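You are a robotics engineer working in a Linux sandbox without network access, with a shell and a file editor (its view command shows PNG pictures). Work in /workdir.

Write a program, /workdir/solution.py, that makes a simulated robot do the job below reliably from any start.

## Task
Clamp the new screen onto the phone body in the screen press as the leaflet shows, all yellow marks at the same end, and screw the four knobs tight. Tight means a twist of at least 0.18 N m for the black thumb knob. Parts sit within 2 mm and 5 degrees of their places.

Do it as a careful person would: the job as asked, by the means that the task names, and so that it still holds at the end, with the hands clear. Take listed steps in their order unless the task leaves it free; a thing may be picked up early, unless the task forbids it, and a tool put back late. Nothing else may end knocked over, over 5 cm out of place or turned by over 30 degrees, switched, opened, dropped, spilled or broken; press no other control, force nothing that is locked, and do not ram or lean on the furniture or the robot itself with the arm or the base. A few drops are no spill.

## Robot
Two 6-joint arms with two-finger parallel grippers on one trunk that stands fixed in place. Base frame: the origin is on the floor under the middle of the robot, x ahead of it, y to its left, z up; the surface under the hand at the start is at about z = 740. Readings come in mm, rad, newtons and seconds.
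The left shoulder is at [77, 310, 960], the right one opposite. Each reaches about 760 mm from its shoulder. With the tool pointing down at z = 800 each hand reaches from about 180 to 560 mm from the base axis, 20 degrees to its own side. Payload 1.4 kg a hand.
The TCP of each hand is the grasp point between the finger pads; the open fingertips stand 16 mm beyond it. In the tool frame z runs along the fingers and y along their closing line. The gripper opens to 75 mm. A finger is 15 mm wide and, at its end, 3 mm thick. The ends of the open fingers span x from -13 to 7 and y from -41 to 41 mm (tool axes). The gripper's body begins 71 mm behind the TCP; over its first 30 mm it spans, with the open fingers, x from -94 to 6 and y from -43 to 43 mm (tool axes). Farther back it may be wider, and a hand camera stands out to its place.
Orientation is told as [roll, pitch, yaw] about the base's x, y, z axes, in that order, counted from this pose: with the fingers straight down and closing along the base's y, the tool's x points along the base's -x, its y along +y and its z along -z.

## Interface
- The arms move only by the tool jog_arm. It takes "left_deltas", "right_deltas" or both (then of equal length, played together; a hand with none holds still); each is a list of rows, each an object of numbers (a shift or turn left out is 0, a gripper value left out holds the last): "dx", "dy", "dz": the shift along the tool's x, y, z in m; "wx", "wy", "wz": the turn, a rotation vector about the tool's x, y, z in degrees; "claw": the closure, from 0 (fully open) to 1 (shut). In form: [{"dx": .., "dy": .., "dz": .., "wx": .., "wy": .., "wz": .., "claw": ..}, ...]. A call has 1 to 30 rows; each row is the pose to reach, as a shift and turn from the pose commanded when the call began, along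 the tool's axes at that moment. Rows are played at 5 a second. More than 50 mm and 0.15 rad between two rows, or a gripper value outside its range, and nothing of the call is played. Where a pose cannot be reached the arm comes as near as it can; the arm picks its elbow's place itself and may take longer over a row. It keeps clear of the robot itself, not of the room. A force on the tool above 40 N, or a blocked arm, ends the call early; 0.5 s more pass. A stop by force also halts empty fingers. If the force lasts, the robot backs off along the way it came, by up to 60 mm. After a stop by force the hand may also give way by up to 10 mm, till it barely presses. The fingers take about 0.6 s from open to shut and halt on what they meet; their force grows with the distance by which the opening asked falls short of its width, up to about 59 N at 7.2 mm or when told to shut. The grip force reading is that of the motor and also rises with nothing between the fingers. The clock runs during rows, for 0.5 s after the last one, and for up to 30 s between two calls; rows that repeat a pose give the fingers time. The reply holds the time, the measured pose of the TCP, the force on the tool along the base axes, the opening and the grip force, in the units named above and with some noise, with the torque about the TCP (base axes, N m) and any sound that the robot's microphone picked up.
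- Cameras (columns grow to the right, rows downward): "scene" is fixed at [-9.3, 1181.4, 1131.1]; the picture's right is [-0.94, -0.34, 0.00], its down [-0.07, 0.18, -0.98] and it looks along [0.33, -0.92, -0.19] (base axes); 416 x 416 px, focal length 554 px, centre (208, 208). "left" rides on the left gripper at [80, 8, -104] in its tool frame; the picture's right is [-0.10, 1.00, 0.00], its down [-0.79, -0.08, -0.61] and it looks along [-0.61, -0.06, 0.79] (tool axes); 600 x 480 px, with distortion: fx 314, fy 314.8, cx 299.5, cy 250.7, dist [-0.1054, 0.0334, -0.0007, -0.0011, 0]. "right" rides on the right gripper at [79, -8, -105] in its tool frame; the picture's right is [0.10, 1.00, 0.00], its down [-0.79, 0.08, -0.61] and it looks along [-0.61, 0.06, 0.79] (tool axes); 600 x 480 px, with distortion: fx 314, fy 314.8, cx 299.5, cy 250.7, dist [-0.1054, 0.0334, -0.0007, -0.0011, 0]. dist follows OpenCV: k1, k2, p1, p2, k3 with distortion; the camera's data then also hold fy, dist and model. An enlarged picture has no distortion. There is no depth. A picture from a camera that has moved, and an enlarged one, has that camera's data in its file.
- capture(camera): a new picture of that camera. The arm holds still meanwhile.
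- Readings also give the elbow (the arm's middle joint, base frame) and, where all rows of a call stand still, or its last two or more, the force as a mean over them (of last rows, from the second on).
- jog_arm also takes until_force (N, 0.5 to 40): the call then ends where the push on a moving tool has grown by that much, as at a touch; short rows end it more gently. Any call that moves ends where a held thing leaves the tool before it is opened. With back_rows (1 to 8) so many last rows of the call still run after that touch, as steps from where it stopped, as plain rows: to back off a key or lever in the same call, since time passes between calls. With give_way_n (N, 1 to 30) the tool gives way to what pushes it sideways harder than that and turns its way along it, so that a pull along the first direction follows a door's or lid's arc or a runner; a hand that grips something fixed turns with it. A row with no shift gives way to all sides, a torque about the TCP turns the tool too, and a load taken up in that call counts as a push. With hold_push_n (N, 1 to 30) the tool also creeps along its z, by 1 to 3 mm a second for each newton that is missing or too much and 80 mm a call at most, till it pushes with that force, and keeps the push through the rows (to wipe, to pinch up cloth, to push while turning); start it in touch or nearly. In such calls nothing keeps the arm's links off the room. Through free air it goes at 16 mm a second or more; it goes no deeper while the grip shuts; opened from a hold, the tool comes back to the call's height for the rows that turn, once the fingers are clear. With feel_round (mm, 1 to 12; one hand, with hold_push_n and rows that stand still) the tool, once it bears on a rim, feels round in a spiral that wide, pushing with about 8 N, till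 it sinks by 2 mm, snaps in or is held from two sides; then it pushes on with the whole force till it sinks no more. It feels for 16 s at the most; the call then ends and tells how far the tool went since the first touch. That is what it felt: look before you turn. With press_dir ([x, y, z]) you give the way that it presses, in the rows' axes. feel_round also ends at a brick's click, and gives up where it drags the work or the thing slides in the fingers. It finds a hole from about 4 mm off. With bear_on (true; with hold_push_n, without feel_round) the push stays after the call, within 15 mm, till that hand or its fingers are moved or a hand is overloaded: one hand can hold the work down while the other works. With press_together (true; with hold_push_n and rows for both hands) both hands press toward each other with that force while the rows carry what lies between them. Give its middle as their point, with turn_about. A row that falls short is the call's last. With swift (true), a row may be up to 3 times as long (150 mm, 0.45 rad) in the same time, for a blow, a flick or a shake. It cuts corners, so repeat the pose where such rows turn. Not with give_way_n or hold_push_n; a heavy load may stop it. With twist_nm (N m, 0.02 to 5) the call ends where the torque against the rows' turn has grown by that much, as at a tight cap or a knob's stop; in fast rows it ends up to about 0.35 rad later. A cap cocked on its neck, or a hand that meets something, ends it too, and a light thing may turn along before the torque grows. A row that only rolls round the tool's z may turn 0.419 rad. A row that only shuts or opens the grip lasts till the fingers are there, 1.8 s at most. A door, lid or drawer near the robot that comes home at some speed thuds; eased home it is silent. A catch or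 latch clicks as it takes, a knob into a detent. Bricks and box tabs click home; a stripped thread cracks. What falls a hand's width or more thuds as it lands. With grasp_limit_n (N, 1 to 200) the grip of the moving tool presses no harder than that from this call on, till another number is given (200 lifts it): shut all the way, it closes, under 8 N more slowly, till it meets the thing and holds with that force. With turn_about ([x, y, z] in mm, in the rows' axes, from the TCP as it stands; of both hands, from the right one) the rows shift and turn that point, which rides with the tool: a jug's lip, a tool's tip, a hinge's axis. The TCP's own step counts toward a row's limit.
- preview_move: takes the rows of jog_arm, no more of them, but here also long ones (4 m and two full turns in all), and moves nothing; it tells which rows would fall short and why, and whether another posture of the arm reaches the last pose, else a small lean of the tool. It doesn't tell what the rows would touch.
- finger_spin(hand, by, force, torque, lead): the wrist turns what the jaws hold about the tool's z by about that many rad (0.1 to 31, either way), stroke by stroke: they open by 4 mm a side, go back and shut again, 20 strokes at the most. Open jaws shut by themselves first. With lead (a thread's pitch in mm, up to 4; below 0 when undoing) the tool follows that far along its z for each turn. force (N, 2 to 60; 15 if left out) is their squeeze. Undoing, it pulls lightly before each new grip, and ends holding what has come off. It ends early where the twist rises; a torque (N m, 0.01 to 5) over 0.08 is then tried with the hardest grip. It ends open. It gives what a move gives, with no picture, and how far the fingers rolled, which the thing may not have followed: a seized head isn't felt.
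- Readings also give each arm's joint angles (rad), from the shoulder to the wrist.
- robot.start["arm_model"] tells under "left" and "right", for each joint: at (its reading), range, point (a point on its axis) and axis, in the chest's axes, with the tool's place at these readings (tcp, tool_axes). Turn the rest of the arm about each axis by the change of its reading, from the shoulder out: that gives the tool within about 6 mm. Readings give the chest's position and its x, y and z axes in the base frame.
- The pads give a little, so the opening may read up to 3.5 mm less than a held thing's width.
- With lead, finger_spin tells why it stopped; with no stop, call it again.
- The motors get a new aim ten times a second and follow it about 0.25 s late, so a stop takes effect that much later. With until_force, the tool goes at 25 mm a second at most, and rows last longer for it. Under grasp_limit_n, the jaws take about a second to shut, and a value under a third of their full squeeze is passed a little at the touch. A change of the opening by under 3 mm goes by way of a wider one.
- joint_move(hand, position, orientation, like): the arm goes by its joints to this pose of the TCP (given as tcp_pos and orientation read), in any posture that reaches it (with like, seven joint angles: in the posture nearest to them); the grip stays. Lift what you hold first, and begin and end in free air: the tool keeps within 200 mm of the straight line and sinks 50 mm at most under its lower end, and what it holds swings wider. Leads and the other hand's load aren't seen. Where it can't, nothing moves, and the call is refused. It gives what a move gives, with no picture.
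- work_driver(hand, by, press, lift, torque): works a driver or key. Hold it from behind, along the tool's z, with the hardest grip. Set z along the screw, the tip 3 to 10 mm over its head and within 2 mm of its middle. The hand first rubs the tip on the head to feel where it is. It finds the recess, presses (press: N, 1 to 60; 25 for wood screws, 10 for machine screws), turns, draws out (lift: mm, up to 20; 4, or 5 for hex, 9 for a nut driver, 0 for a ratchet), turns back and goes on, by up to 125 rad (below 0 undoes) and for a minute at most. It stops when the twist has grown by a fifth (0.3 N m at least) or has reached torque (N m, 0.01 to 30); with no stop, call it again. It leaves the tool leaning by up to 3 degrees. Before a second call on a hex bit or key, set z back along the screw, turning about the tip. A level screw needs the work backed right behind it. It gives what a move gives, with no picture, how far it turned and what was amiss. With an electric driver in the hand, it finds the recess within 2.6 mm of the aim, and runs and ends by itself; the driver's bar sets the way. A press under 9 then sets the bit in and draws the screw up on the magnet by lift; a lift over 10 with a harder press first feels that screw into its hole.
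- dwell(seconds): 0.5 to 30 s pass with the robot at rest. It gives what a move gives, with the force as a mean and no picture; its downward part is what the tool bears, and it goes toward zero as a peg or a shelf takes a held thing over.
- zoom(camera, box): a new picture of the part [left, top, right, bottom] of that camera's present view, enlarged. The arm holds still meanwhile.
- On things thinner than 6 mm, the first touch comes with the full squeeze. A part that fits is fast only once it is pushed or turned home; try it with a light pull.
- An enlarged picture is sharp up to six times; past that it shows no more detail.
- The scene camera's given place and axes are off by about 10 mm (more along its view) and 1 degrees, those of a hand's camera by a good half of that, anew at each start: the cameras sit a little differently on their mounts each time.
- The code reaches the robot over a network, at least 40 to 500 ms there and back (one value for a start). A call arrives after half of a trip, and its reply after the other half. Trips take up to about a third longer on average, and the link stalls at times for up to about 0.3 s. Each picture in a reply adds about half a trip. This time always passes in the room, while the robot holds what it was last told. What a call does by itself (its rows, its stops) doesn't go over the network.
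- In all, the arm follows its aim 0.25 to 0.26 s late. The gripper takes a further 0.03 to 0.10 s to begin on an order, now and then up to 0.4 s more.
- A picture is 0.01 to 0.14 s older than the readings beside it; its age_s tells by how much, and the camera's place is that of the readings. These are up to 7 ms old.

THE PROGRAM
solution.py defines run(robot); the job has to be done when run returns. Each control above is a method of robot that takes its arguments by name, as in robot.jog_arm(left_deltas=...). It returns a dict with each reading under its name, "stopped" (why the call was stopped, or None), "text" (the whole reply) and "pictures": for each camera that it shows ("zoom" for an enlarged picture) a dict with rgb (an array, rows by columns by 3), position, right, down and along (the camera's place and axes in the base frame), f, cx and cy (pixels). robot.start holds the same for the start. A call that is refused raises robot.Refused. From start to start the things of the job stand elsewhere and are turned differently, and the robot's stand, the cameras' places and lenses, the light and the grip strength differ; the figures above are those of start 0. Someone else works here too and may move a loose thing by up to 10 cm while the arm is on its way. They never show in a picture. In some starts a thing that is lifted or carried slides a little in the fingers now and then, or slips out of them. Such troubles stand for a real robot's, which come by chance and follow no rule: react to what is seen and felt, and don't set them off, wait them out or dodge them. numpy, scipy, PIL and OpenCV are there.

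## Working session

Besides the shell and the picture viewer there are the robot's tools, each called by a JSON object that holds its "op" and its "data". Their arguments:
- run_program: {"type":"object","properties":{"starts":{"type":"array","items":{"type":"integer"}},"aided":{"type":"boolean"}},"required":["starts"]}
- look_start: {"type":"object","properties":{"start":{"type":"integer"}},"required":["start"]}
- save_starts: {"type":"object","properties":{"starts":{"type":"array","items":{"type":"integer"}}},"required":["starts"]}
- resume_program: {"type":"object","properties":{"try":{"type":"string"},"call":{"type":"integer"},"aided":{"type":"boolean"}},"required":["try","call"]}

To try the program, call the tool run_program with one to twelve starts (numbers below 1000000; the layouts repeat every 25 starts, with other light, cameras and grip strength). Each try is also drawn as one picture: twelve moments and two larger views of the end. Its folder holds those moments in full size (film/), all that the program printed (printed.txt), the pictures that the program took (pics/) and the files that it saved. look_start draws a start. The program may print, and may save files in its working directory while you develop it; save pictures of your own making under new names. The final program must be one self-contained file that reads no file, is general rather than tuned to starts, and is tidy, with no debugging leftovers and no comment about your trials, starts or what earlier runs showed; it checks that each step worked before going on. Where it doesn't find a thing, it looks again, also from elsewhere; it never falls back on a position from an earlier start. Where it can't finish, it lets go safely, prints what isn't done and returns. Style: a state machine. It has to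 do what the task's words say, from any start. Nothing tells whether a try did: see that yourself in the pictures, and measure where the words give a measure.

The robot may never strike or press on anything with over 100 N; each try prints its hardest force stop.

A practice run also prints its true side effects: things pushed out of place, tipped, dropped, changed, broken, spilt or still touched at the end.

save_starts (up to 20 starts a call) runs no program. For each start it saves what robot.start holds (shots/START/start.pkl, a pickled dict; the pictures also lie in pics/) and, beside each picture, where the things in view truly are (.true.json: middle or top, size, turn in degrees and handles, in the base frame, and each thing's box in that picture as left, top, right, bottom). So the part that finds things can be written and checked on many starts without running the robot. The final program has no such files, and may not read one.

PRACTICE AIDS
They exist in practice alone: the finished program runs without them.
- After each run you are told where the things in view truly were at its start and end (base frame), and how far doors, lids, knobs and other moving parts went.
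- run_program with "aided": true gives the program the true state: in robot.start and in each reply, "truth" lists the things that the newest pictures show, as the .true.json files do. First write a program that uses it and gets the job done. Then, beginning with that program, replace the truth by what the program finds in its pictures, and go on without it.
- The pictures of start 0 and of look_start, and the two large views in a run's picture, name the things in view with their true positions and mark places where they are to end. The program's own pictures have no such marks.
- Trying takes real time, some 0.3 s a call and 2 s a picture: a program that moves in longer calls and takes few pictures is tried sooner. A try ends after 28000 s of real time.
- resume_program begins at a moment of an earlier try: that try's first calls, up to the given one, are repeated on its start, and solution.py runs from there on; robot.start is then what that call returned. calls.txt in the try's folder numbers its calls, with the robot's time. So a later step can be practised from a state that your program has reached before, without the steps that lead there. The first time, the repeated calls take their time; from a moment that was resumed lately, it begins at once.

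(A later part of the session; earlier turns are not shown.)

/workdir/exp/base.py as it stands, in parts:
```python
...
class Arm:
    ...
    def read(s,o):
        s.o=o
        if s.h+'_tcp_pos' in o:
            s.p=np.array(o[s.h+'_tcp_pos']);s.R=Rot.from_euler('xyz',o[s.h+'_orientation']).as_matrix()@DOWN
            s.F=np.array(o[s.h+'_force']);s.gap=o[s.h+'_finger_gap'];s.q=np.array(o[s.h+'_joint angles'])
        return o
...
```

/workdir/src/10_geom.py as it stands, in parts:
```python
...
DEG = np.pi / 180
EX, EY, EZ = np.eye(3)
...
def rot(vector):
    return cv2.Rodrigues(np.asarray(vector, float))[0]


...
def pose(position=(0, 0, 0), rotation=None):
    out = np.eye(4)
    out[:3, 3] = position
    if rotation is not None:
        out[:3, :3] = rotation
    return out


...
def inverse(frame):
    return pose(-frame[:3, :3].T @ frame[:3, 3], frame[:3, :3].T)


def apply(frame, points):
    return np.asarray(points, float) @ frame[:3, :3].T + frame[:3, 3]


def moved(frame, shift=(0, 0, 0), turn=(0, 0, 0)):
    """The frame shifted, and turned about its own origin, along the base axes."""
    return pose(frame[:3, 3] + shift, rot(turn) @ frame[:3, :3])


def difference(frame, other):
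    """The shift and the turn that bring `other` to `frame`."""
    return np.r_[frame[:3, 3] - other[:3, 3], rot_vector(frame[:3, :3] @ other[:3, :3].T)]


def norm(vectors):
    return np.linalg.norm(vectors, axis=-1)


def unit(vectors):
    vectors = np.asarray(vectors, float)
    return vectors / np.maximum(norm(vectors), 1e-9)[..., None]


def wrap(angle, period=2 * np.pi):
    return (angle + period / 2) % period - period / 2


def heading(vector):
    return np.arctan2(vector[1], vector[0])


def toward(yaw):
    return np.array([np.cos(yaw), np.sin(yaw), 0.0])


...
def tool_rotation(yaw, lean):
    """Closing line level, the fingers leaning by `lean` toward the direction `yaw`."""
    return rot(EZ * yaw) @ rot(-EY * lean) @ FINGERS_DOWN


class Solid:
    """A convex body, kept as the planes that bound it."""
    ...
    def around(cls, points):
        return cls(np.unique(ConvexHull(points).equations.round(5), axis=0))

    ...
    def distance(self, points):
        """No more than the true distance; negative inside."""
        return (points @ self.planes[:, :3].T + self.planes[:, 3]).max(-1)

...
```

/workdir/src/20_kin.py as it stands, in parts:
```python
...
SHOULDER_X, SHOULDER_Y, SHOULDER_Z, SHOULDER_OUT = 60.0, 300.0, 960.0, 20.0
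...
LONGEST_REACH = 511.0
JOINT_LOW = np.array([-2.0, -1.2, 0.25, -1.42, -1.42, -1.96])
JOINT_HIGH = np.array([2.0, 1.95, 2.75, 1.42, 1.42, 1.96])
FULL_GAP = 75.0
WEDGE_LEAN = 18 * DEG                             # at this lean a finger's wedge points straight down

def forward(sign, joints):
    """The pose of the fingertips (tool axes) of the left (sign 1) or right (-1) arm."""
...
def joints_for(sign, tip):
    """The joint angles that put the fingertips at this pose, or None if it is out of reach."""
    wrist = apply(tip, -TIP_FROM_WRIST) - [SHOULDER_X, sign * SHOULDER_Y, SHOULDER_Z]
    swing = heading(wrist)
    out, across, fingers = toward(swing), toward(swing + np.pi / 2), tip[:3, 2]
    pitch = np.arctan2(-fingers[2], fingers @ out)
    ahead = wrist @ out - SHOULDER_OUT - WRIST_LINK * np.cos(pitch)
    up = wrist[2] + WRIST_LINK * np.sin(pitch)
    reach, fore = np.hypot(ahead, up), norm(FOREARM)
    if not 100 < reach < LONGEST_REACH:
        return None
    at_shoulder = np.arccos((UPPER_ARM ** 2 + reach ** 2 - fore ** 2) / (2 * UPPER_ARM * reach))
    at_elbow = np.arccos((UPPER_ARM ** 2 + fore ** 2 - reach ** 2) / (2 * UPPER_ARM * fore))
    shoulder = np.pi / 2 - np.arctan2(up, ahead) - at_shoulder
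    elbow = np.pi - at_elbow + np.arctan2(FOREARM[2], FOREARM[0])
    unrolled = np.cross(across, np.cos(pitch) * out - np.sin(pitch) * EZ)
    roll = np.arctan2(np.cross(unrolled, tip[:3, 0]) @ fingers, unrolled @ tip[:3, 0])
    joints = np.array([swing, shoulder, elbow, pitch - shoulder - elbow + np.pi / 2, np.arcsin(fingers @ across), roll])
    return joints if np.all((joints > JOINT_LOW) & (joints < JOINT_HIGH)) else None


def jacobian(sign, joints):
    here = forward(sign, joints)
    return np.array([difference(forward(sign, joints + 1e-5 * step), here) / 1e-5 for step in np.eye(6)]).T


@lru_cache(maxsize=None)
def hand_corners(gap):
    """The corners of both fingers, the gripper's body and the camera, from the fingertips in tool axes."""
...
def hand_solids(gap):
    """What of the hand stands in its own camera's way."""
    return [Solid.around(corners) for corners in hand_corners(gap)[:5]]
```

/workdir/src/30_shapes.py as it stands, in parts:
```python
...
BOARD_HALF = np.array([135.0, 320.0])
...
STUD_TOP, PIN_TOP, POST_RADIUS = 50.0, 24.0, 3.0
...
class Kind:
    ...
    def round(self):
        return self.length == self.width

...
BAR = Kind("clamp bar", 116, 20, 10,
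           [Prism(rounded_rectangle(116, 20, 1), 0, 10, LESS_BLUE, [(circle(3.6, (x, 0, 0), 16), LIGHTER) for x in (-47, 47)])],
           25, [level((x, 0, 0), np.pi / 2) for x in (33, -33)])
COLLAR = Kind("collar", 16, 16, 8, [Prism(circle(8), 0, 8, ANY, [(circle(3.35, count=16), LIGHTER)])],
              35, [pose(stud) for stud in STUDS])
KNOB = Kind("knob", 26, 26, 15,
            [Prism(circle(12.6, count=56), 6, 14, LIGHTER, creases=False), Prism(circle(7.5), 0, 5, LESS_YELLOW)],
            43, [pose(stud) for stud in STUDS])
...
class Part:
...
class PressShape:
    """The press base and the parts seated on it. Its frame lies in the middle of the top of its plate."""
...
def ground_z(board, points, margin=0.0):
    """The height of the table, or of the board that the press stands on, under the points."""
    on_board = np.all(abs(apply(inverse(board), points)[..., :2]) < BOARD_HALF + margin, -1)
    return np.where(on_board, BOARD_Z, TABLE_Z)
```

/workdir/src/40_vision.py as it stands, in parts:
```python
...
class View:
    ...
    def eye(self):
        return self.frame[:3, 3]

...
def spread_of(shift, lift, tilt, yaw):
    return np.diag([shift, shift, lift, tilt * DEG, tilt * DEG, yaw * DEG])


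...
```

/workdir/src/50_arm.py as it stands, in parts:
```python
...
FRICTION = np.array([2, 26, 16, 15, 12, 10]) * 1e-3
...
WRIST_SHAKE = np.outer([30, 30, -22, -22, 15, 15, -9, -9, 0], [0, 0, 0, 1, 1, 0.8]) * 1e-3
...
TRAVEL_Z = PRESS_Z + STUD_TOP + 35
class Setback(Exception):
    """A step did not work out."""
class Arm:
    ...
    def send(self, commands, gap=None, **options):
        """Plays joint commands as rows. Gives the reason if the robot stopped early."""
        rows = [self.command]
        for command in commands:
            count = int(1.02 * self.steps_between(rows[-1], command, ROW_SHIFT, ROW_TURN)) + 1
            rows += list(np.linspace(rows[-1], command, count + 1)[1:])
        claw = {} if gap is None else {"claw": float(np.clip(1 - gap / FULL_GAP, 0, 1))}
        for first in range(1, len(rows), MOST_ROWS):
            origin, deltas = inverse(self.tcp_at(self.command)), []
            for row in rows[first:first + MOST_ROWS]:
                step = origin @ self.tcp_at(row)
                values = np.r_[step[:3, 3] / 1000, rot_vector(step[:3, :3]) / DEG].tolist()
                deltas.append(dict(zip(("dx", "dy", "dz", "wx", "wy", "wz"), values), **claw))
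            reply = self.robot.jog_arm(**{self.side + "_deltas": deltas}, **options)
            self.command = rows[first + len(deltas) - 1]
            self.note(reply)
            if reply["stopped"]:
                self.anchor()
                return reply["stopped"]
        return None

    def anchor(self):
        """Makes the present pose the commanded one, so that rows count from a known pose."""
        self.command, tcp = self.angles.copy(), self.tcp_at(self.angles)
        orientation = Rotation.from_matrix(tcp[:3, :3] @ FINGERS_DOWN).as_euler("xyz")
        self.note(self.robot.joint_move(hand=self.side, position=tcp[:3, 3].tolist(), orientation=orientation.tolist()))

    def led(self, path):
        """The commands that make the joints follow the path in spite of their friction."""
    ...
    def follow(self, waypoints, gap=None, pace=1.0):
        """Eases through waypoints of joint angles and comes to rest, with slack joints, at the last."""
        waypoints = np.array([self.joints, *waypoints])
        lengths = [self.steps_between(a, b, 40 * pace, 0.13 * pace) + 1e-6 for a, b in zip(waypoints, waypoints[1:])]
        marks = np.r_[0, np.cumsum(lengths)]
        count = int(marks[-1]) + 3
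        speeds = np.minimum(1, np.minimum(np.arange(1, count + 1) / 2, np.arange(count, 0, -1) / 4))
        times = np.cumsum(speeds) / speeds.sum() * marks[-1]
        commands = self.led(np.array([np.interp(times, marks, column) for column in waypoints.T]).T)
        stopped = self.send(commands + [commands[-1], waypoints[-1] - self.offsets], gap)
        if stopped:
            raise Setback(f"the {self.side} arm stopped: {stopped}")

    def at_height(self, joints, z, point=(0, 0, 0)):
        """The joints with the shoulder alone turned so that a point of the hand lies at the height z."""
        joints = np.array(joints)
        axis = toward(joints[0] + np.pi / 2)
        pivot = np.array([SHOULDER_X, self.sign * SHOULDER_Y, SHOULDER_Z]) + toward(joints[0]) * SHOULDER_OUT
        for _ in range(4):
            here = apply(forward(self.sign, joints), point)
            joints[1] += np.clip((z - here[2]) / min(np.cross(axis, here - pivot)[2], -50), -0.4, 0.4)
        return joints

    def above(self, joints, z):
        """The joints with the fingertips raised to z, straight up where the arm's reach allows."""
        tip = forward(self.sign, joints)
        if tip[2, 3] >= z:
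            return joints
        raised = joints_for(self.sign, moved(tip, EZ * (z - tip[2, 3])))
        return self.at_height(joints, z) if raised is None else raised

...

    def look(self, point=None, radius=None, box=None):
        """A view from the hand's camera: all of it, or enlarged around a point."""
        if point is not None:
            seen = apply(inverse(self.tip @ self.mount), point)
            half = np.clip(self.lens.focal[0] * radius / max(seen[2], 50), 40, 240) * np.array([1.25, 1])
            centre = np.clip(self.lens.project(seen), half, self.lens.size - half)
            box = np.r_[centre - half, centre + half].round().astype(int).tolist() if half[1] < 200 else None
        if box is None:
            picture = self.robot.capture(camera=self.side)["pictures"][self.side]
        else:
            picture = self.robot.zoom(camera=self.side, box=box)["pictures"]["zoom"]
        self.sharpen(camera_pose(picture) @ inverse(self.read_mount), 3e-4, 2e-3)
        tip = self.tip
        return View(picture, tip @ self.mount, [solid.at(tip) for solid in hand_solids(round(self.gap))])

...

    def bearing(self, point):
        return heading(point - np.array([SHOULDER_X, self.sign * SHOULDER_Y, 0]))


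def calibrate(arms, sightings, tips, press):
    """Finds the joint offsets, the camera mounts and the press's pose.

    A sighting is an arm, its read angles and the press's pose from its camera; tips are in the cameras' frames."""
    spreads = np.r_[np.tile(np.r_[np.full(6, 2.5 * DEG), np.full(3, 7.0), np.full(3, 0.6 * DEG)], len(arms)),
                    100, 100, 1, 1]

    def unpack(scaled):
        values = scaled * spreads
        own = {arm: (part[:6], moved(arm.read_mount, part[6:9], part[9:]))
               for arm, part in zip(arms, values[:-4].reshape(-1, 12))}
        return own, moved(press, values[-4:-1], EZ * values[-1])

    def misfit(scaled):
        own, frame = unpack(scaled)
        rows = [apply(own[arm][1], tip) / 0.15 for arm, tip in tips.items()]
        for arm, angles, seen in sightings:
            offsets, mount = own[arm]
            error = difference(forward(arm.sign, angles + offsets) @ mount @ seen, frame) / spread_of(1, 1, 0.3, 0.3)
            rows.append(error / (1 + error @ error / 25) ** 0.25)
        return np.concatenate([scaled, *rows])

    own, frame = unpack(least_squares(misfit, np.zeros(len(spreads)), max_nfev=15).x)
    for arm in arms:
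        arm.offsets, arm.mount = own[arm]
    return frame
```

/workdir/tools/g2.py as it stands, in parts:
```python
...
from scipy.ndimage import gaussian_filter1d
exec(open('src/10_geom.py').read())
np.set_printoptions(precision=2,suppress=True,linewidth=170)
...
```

```bash
cd /workdir && python3 - <<'E'
s=open('src/20_kin.py').read()
s=s.replace('''FULL_GAP = 75.0
''','''TRUNK_X = 145.0                                   # the hand has to stay ahead of this
FULL_GAP = 75.0
''')
a=s.index('def jacobian'); b=s.index('@lru_cache(maxsize=None)\ndef hand_corners')
s=s[:a]+'''def bearing(sign, point):
    return heading(point - np.array([SHOULDER_X, sign * SHOULDER_Y, 0]))


def nearest_joints(sign, tip, point, most_tilt):
    """The joints for a pose that may be tilted about a point to bring it within reach, and that tilt."""
    axis = toward(bearing(sign, point) - np.pi / 2)
    for tilt in np.arange(0, most_tilt + 1e-6, DEG):
        joints = joints_for(sign, turned_about(tip, point, axis * tilt))
        if joints is not None:
            return joints, tilt
    return None, most_tilt


def strain(joints):
    """How near the joints are to the ends of their ranges or the arm to being stretched out."""
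    room = np.r_[joints - JOINT_LOW, JOINT_HIGH - joints, joints[2] - 0.5]
    return float(np.sum(np.maximum(1 - room / 0.3, 0) ** 2))


def jacobian(sign, joints, point=(0, 0, 0)):
    here = forward(sign, joints) @ pose(point)
    return np.array([difference(forward(sign, joints + 1e-5 * step) @ pose(point), here) / 1e-5 for step in np.eye(6)]).T


'''+s[b:]
s=s.replace('''    if not 100 < reach < LONGEST_REACH:''','''    if not 100 < reach < LONGEST_REACH or trunk_room(tip) < 0:''')
s=s.rstrip('\n')+'''


def trunk_room(tip):
    return (hand_corners(0) @ tip[0, :3]).min() + tip[0, 3] - TRUNK_X


'''
open('src/20_kin.py','w').write(s)
s=open('src/10_geom.py').read()
s=s.replace('''def difference(''','''def turned_about(frame, point, turn):
    return pose(point, rot(turn)) @ moved(frame, -point)


def difference(''')
open('src/10_geom.py','w').write(s)

s=open('src/50_arm.py').read()
s=s.replace('''            if reply["stopped"]:
                self.anchor()
                return reply["stopped"]
        return None
''','''            if reply["stopped"] or "out of reach" in reply["text"]:
                self.anchor()
                return reply["stopped"] or "out of reach"
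        return None

    def play(self, commands, gap=None, **options):
        stopped = self.send(commands, gap, **options)
        if stopped:
            raise Setback(f"the {self.side} arm stopped: {stopped}")
''')
a=s.index('        stopped = self.send(commands + [commands[-1], waypoints'); b=s.index('    def at_height')
s=s[:a]+'''        self.play(commands + [commands[-1], waypoints[-1] - self.offsets], gap)

'''+s[b:]
a=s.index('    def above(self'); b=s.index('    def look(self')
s=s[:a]+'''    def plumb(self, joints, z, step):
        """A path that takes the fingertips to the height z, straight up or down as far as the arm's reach allows."""
        path, start = [joints], forward(self.sign, joints)[2, 3]
        for height in np.linspace(start, z, int(abs(z - start) / step) + 2)[1:]:
            tip = forward(self.sign, path[-1])
            straight = joints_for(self.sign, moved(tip, (max(0.1 - trunk_room(tip), 0), 0, height - tip[2, 3])))
            path.append(self.at_height(path[-1], height) if straight is None else straight)
        return path

    def travel(self, goal, gap=None, z=TRAVEL_Z, pace=1.0):
        """Goes up to the height z, across, and down to the goal."""
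        def raised(joints):
            return self.plumb(joints, max(z, forward(self.sign, joints)[2, 3]), 25)

        up, down = raised(self.joints), raised(goal)[::-1]
        across = [raised(joints)[-1] for joints in np.linspace(up[-1], down[0], 8)]
        self.follow(up + across + down, gap, pace)

    def rise(self, height):
        self.follow(self.plumb(self.joints, self.tip[2, 3] + height, 10), pace=0.25)

    def lower(self, z):
        """Lowers the fingertips straight toward z and leaves them bearing on what they meet."""
        commands = self.led(self.plumb(self.joints, z, 3))
        self.play(commands + commands[-1:] * 2)

    def swing(self, z, point=(0, 0, 0)):
        """Moves a point of the hand toward the height z by the shoulder alone, friction holding the other joints.

        The arm is so soft that it bears on what it meets with about a newton for each 3 mm that are left."""
        depth = apply(self.tip, point)[2] - z
        goal = self.at_height(self.joints, z, point) - self.offsets
        commands = np.linspace(self.angles, goal, int(abs(depth) / 3) + 2) + np.sign(depth) * FRICTION * np.eye(6)[1]
        self.play([*commands, commands[-1]])

    def landing(self, want, point):
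        """The joints that, by shoulder and wrist alone, give a point of the hand its place and yaw in the pose `want`."""
        joints, free, matched = self.joints, [1, 3, 4, 5], [0, 1, 2, 5]
        for _ in range(4):
            miss = difference(want @ pose(point), forward(self.sign, joints) @ pose(point))
            joints[free] += np.linalg.solve(jacobian(self.sign, joints, point)[np.ix_(matched, free)], miss[matched])
        return joints

    def aim(self, want, point, within, radius):
        """Sets the arm so that swinging down brings a point of the hand to its place in the pose `want`.

        Only the wrist can make small steps, so the whole arm moves only if the wrist would tilt the hand too much."""
        target = apply(want, point)
        goal, _ = nearest_joints(self.sign, want, target, 12 * DEG)
        if goal is None:
            raise Setback("the place is out of reach")
        if norm(difference(forward(self.sign, self.landing(want, point)), forward(self.sign, goal))[3:]) > 2 * DEG:
            self.follow([self.at_height(goal, max(apply(self.tip, point)[2], target[2] + 14), point)], pace=0.25)
        lead = np.zeros(3)
        for _ in range(4):
            miss = difference(forward(self.sign, self.at_height(self.joints, target[2], point)) @ pose(point), want @ pose(point))
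            if norm(miss[:3]) + abs(miss[5]) * radius < within:
                break
            wrist = (self.landing(want, point) - self.offsets)[3:]
            self.play(np.r_[self.angles[:3], wrist + lead] + WRIST_SHAKE)
            lead += 0.5 * (wrist - self.angles[3:])

    def set_gap(self, gap, **options):
        self.play([self.angles] * 3, gap, **options)

'''+s[b:]
a=s.index('    def bearing(self'); b=s.index('def calibrate')
s=s[:a].rstrip('\n')+'\n\n\n'+s[b:]
s=s.replace('''    spreads = np.r_[np.tile(np.r_[np.full(6, 2.5 * DEG), np.full(3, 7.0), np.full(3, 0.6 * DEG)], len(arms)),
                    100, 100, 1, 1]''','''    of_an_arm = np.r_[np.array([0.7, 1, 1, 2.3, 2.3, 2.3]) * DEG, np.full(3, 7.0), np.full(3, 0.6 * DEG)]
    spreads = np.r_[np.tile(of_an_arm, len(arms)), 100, 100, 1, 1]''')
s=s.replace("/ spread_of(1, 1, 0.3, 0.3)","/ np.repeat([1, 0.3 * DEG], 3)")
open('src/50_arm.py','w').write(s)
E
cat > src/60_plan.py <<'E'
# ---------------------------------------------------------------- planning

LEANS = np.arange(-36, 40, 3) * DEG
WEDGE = np.array([np.sin(WEDGE_LEAN), 0, np.cos(WEDGE_LEAN)])       # a finger's middle line, in tool axes
EASEL = np.array([(BOARD_HALF[0] + 20 + 0.3 * z, y, z) for y in range(-220, 221, 20) for z in range(-20, 220, 20)])
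SHARED_SPOTS = [np.array([x, y, 0.0]) for x in range(280, 480, 15) for y in range(-100, 200, 20)]


@dataclass
class Grasp:
    arm: Arm
    tip: np.ndarray         # the fingertips' pose on the part
    joints: np.ndarray
    grip: np.ndarray        # the part's pose from the fingertips once they have shut
    cost: float
    gap: float = FULL_GAP
    seat: np.ndarray = None     # where the part goes in the press; None if it is to be set down anew
    goal: np.ndarray = None     # the joints that take it there


def tips_around(point, turn, z):
    """The pose of fingertips that reach down to z and have the point in the middle of their pads."""
    middle_line = turn @ WEDGE
    return pose(point + middle_line * (z - point[2]) / middle_line[2], turn)


def settled(kind, grip):
    """The grip as the shutting fingers leave it: the part lies midway between them and square to them."""
    if kind.round:
        across = unit(EY - grip[1, 2] * grip[:3, 2])
    else:
        across = max((side * axis for axis in grip[:3, 1:3].T for side in (1, -1)), key=lambda axis: axis[1])
    turn = unit(np.cross(across, EY)) * np.arccos(min(across[1], 1))
    middle = apply(grip, kind.middle)
    grip = moved(turned_about(grip, middle, turn), -middle[1] * EY)
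    return turned_over(kind, grip) if grip[2, 2] > 0 and kind in (BAR, COLLAR) else grip


def turned_over(kind, frame):
    return frame @ pose(EZ * kind.height, rot(EX * np.pi))


def hand_for(kind, frame, grip, yaw):
    """The fingertips' pose that holds the part at the frame; a round part is turned so that the hand has this yaw."""
    tip = frame @ inverse(grip)
    return turned_about(tip, frame[:3, 3], EZ * (yaw - yaw_of(tip))) if kind.round else tip


def yaw_of(tip):
    return heading(np.cross(tip[:3, 1], EZ))


class Bench:
    """What is known to stand where, and the ways of handling a part among it."""

    def __init__(self):
        self.shape = PressShape()
        self.press = self.board = None
        self.loose = []

    def free_seats(self, kind):
        taken = [part.frame[:2, 3] for part in self.shape.seated if part.kind is kind]
        return [seat for seat in kind.seats if all(norm(seat[:2, 3] - place) > 10 for place in taken)]

    def obstacles(self, near, but=None):
        points = np.vstack([apply(self.press, self.shape.rims), apply(self.board, EASEL),
                            *(apply(self.press, part.rims) for part in self.shape.seated),
                            *(part.rims for part in self.loose if part is not but and part.score > SURE)])
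        return points[norm(points - near) < 220]

    def room(self, tip, gap, obstacles):
        """How far the hand keeps off the obstacles, and its bulk off the ground."""
        bulk = apply(tip, hand_corners(gap)[4:])
        distances = [(bulk[..., 2] - ground_z(self.board, bulk, 30)).min() - 8]
        if len(obstacles):
            distances += [solid.distance(apply(inverse(tip), obstacles)).min() for solid in hand_solids(gap)]
        return min(distances)

    def grasps(self, arm, part):
        """The ways in which the arm reaches the part, neighbours aside."""
        kind, frame = part.kind, part.frame
        if kind.round and abs(frame[2, 2]) > np.cos(20 * DEG):
            yaws = np.arange(0, 2 * np.pi, 15 * DEG)
        else:
            yaws = heading(frame[:3, 2 if kind.round else 0]) + np.array([0, np.pi])
        offsets = (0,) if kind.round else (0, -6, 6) if kind.flat else (0, -12, 12, -24, 24)
        for yaw, offset in product(yaws, offsets):
            point = apply(frame, kind.middle + offset * EX)
            sweep = point + np.outer([-1, 0, 1], toward(yaw + np.pi / 2)) * (kind.width / 2 + 10)
            ground = np.r_[ground_z(self.board, sweep, 6), ground_z(self.board, sweep, -6)]
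            z = max(ground.max(), point[2] - max(kind.middle[2] + 2.5, 0 if kind.flat else kind.width / 2))
            if z > point[2] + 2:
                continue
            for lean in LEANS:
                tip = tips_around(point, tool_rotation(yaw, lean), z)
                joints = joints_for(arm.sign, tip)
                if joints is not None:
                    cost = (strain(joints) + (offset / 20) ** 2 + ((lean - WEDGE_LEAN) / (30 * DEG)) ** 2
                            + 0.3 * joints[5] ** 2 + np.ptp(ground) / 4)
                    yield Grasp(arm, tip, joints, settled(kind, inverse(tip) @ frame), cost)

    def choose_gap(self, grasp, part, least_room):
        """Finds an opening with which the fingers swing down past the part and its neighbours."""
        others, top = self.obstacles(part.middle, part), part.rims[:, 2].max()
        tips = [grasp.tip, forward(grasp.arm.sign, grasp.arm.at_height(grasp.joints, top))]
        for spare in (26, 40, 14):
            grasp.gap = min(part.kind.width + spare, FULL_GAP)
            if all(self.room(tip, grasp.gap, others) > least_room and self.room(tip, grasp.gap, part.rims) > 3 for tip in tips):
                return True
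        return False

    def to_seat(self, arm, part, grip):
        """The best free seat for a part that is held so: cost, seat and the joints at its entry."""
        kind, options = part.kind, []
        for seat, end in product(self.free_seats(kind), (0, np.pi) if kind is BAR else (0,)):
            seat = moved(seat, turn=EZ * end)
            entry = self.press @ moved(seat, EZ * kind.entry_z)
            tip = hand_for(kind, entry, grip, bearing(arm.sign, entry[:3, 3]))
            lean = np.arccos(-tip[2, 2])
            joints, tilt = nearest_joints(arm.sign, tip, entry[:3, 3], (10 if kind is BAR else 2) * DEG)
            if joints is not None and lean < 38 * DEG:
                cost = strain(joints) + tilt / DEG + ((lean - WEDGE_LEAN) / (30 * DEG)) ** 2 - seat[0, 3] / 60
                options.append((cost, seat, joints))
        return min(options, key=lambda option: option[0], default=None)

    def direct(self, arm, part, least_room):
        """A grasp with which the arm can take the part straight to a seat."""
        grasps, known = [], {}
        for grasp in self.grasps(arm, part):
            key = (grasp.grip[:3, 2:] * [40, 0.5]).round().astype(int).tobytes(), part.kind.round or grasp.grip[1, 1] > 0
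            if key not in known:
                known[key] = self.to_seat(arm, part, grasp.grip)
            if known[key] is not None:
                cost, grasp.seat, grasp.goal = known[key]
                grasp.cost += cost
                grasps.append(grasp)
        grasps.sort(key=lambda grasp: grasp.cost)
        return next((grasp for grasp in grasps if self.choose_gap(grasp, part, least_room)), None)

    def free_spots(self, part, tip, grip):
        """Poses, turned like `tip`, that set the held part down on level ground and clear of everything."""
        lying = Part(part.kind, pose(rotation=tip[:3, :3]) @ grip)
        rims, solid = lying.rims, Solid.around(lying.rims)
        for spot in SHARED_SPOTS:
            ground = np.r_[ground_z(self.board, rims + spot, 12), ground_z(self.board, rims + spot, -25)]
            spot = spot + EZ * (ground[0] - min(rims[:, 2].min(), 0))
            others = self.obstacles(spot, part)
            level_with = np.c_[others[:, :2] - spot[:2], np.full(len(others), lying.middle[2])]
            space = solid.distance(level_with).min(initial=45)
            if np.ptp(ground) == 0 and space > 12:
                yield norm(spot[:2] - [360, 20]) / 150 + (45 - space) / 10, pose(spot, tip[:3, :3])

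    def to_ground(self, arm, part, grip, then):
        """The joints that set the held part down as upright as can be, and if upright within reach of the arm `then`."""
        kind = part.kind
        turns = [rot(EX * roll) @ tool_rotation(0, lean) for roll in (0, -36 * DEG, 36 * DEG)
                 for lean in np.arange(LEANS[0], LEANS[-1], DEG / 2)]
        turn = max(turns, key=lambda turn: turn[2] @ grip[:3, 2])
        upright = turn[2] @ grip[:3, 2] > np.cos(10 * DEG)
        options = []
        for yaw in np.arange(0, 2 * np.pi, 20 * DEG):
            for cost, tip in self.free_spots(part, pose(rotation=rot(EZ * yaw) @ turn), grip):
                joints = joints_for(arm.sign, tip)
                if joints is not None:
                    options.append((cost + strain(joints) + 0.3 * wrap(yaw) ** 2, tip, joints, yaw))
        options.sort(key=lambda option: option[0])
        clear, tried = [], set()
        for _, tip, joints, yaw in options:
            if yaw not in tried and self.room(tip, round(kind.width + 14), self.obstacles(tip[:3, 3], part)) > 6:
                if not upright or self.direct(then, Part(kind, tip @ grip), -np.inf):
                    return joints
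                clear.append(joints)
                tried.add(yaw)
        return clear[0] if clear else None

    def plan(self, left, right, part):
        """How to go on with the part: straight to its seat if the left arm can, else to where it then can."""
        for least_room in (5, 2, -np.inf):
            grasp = self.direct(left, part, least_room)
            if grasp is not None:
                return grasp
            grasps = [grasp for arm in (left, right) for grasp in self.grasps(arm, part)]
            for grasp in grasps:
                upright_at = np.arctan2(-grasp.grip[0, 2], -grasp.grip[2, 2])
                grasp.cost += abs(upright_at - np.clip(upright_at, LEANS[0], LEANS[-1])) / (3 * DEG)
            grasps.sort(key=lambda grasp: grasp.cost)
            grasp = next((grasp for grasp in grasps if self.choose_gap(grasp, part, least_room)), None)
            if grasp is not None:
                return grasp
        return None

    def stroke(self, arm, knob):
        """The longest clockwise path of the hand around a seated knob, as joint angles."""
        centre = apply(self.press, knob.frame[:3, 3] * [1, 1, 0] + EZ * (STUD_TOP + 6))
        obstacles = self.obstacles(centre)
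        obstacles = obstacles[norm((obstacles - centre)[:, :2]) > KNOB.width]
        best, ahead = [], bearing(arm.sign, centre)
        for lean in np.arange(18, 38, 3) * DEG:
            def side(sign):
                for yaw in ahead + sign * np.arange(2.5, 70, 5) * DEG:
                    tip = tips_around(centre, tool_rotation(yaw, lean), centre[2] - 11)
                    joints = joints_for(arm.sign, tip)
                    if joints is None or strain(joints) > 0.6 or self.room(tip, 44, obstacles) < 5:
                        return
                    yield joints

            path = list(side(1))[::-1] + list(side(-1))
            if len(path) > len(best) + 1:
                best = path
        return best


E
python3 - <<'E'
s=open('/workdir/src/20_kin.py').read()
s=s.replace('''    """What of the hand stands in its own camera's way."""
    return [Solid.around(corners) for corners in hand_corners(gap)[:5]]''','''    return [Solid.around(corners) for corners in hand_corners(gap)]''')
open('/workdir/src/20_kin.py','w').write(s)
s=open('/workdir/src/50_arm.py').read()
s=s.replace("hand_solids(round(self.gap))])","hand_solids(round(self.gap))[:-1]])")
open('/workdir/src/50_arm.py','w').write(s)
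E
```

```text
(no output)
```

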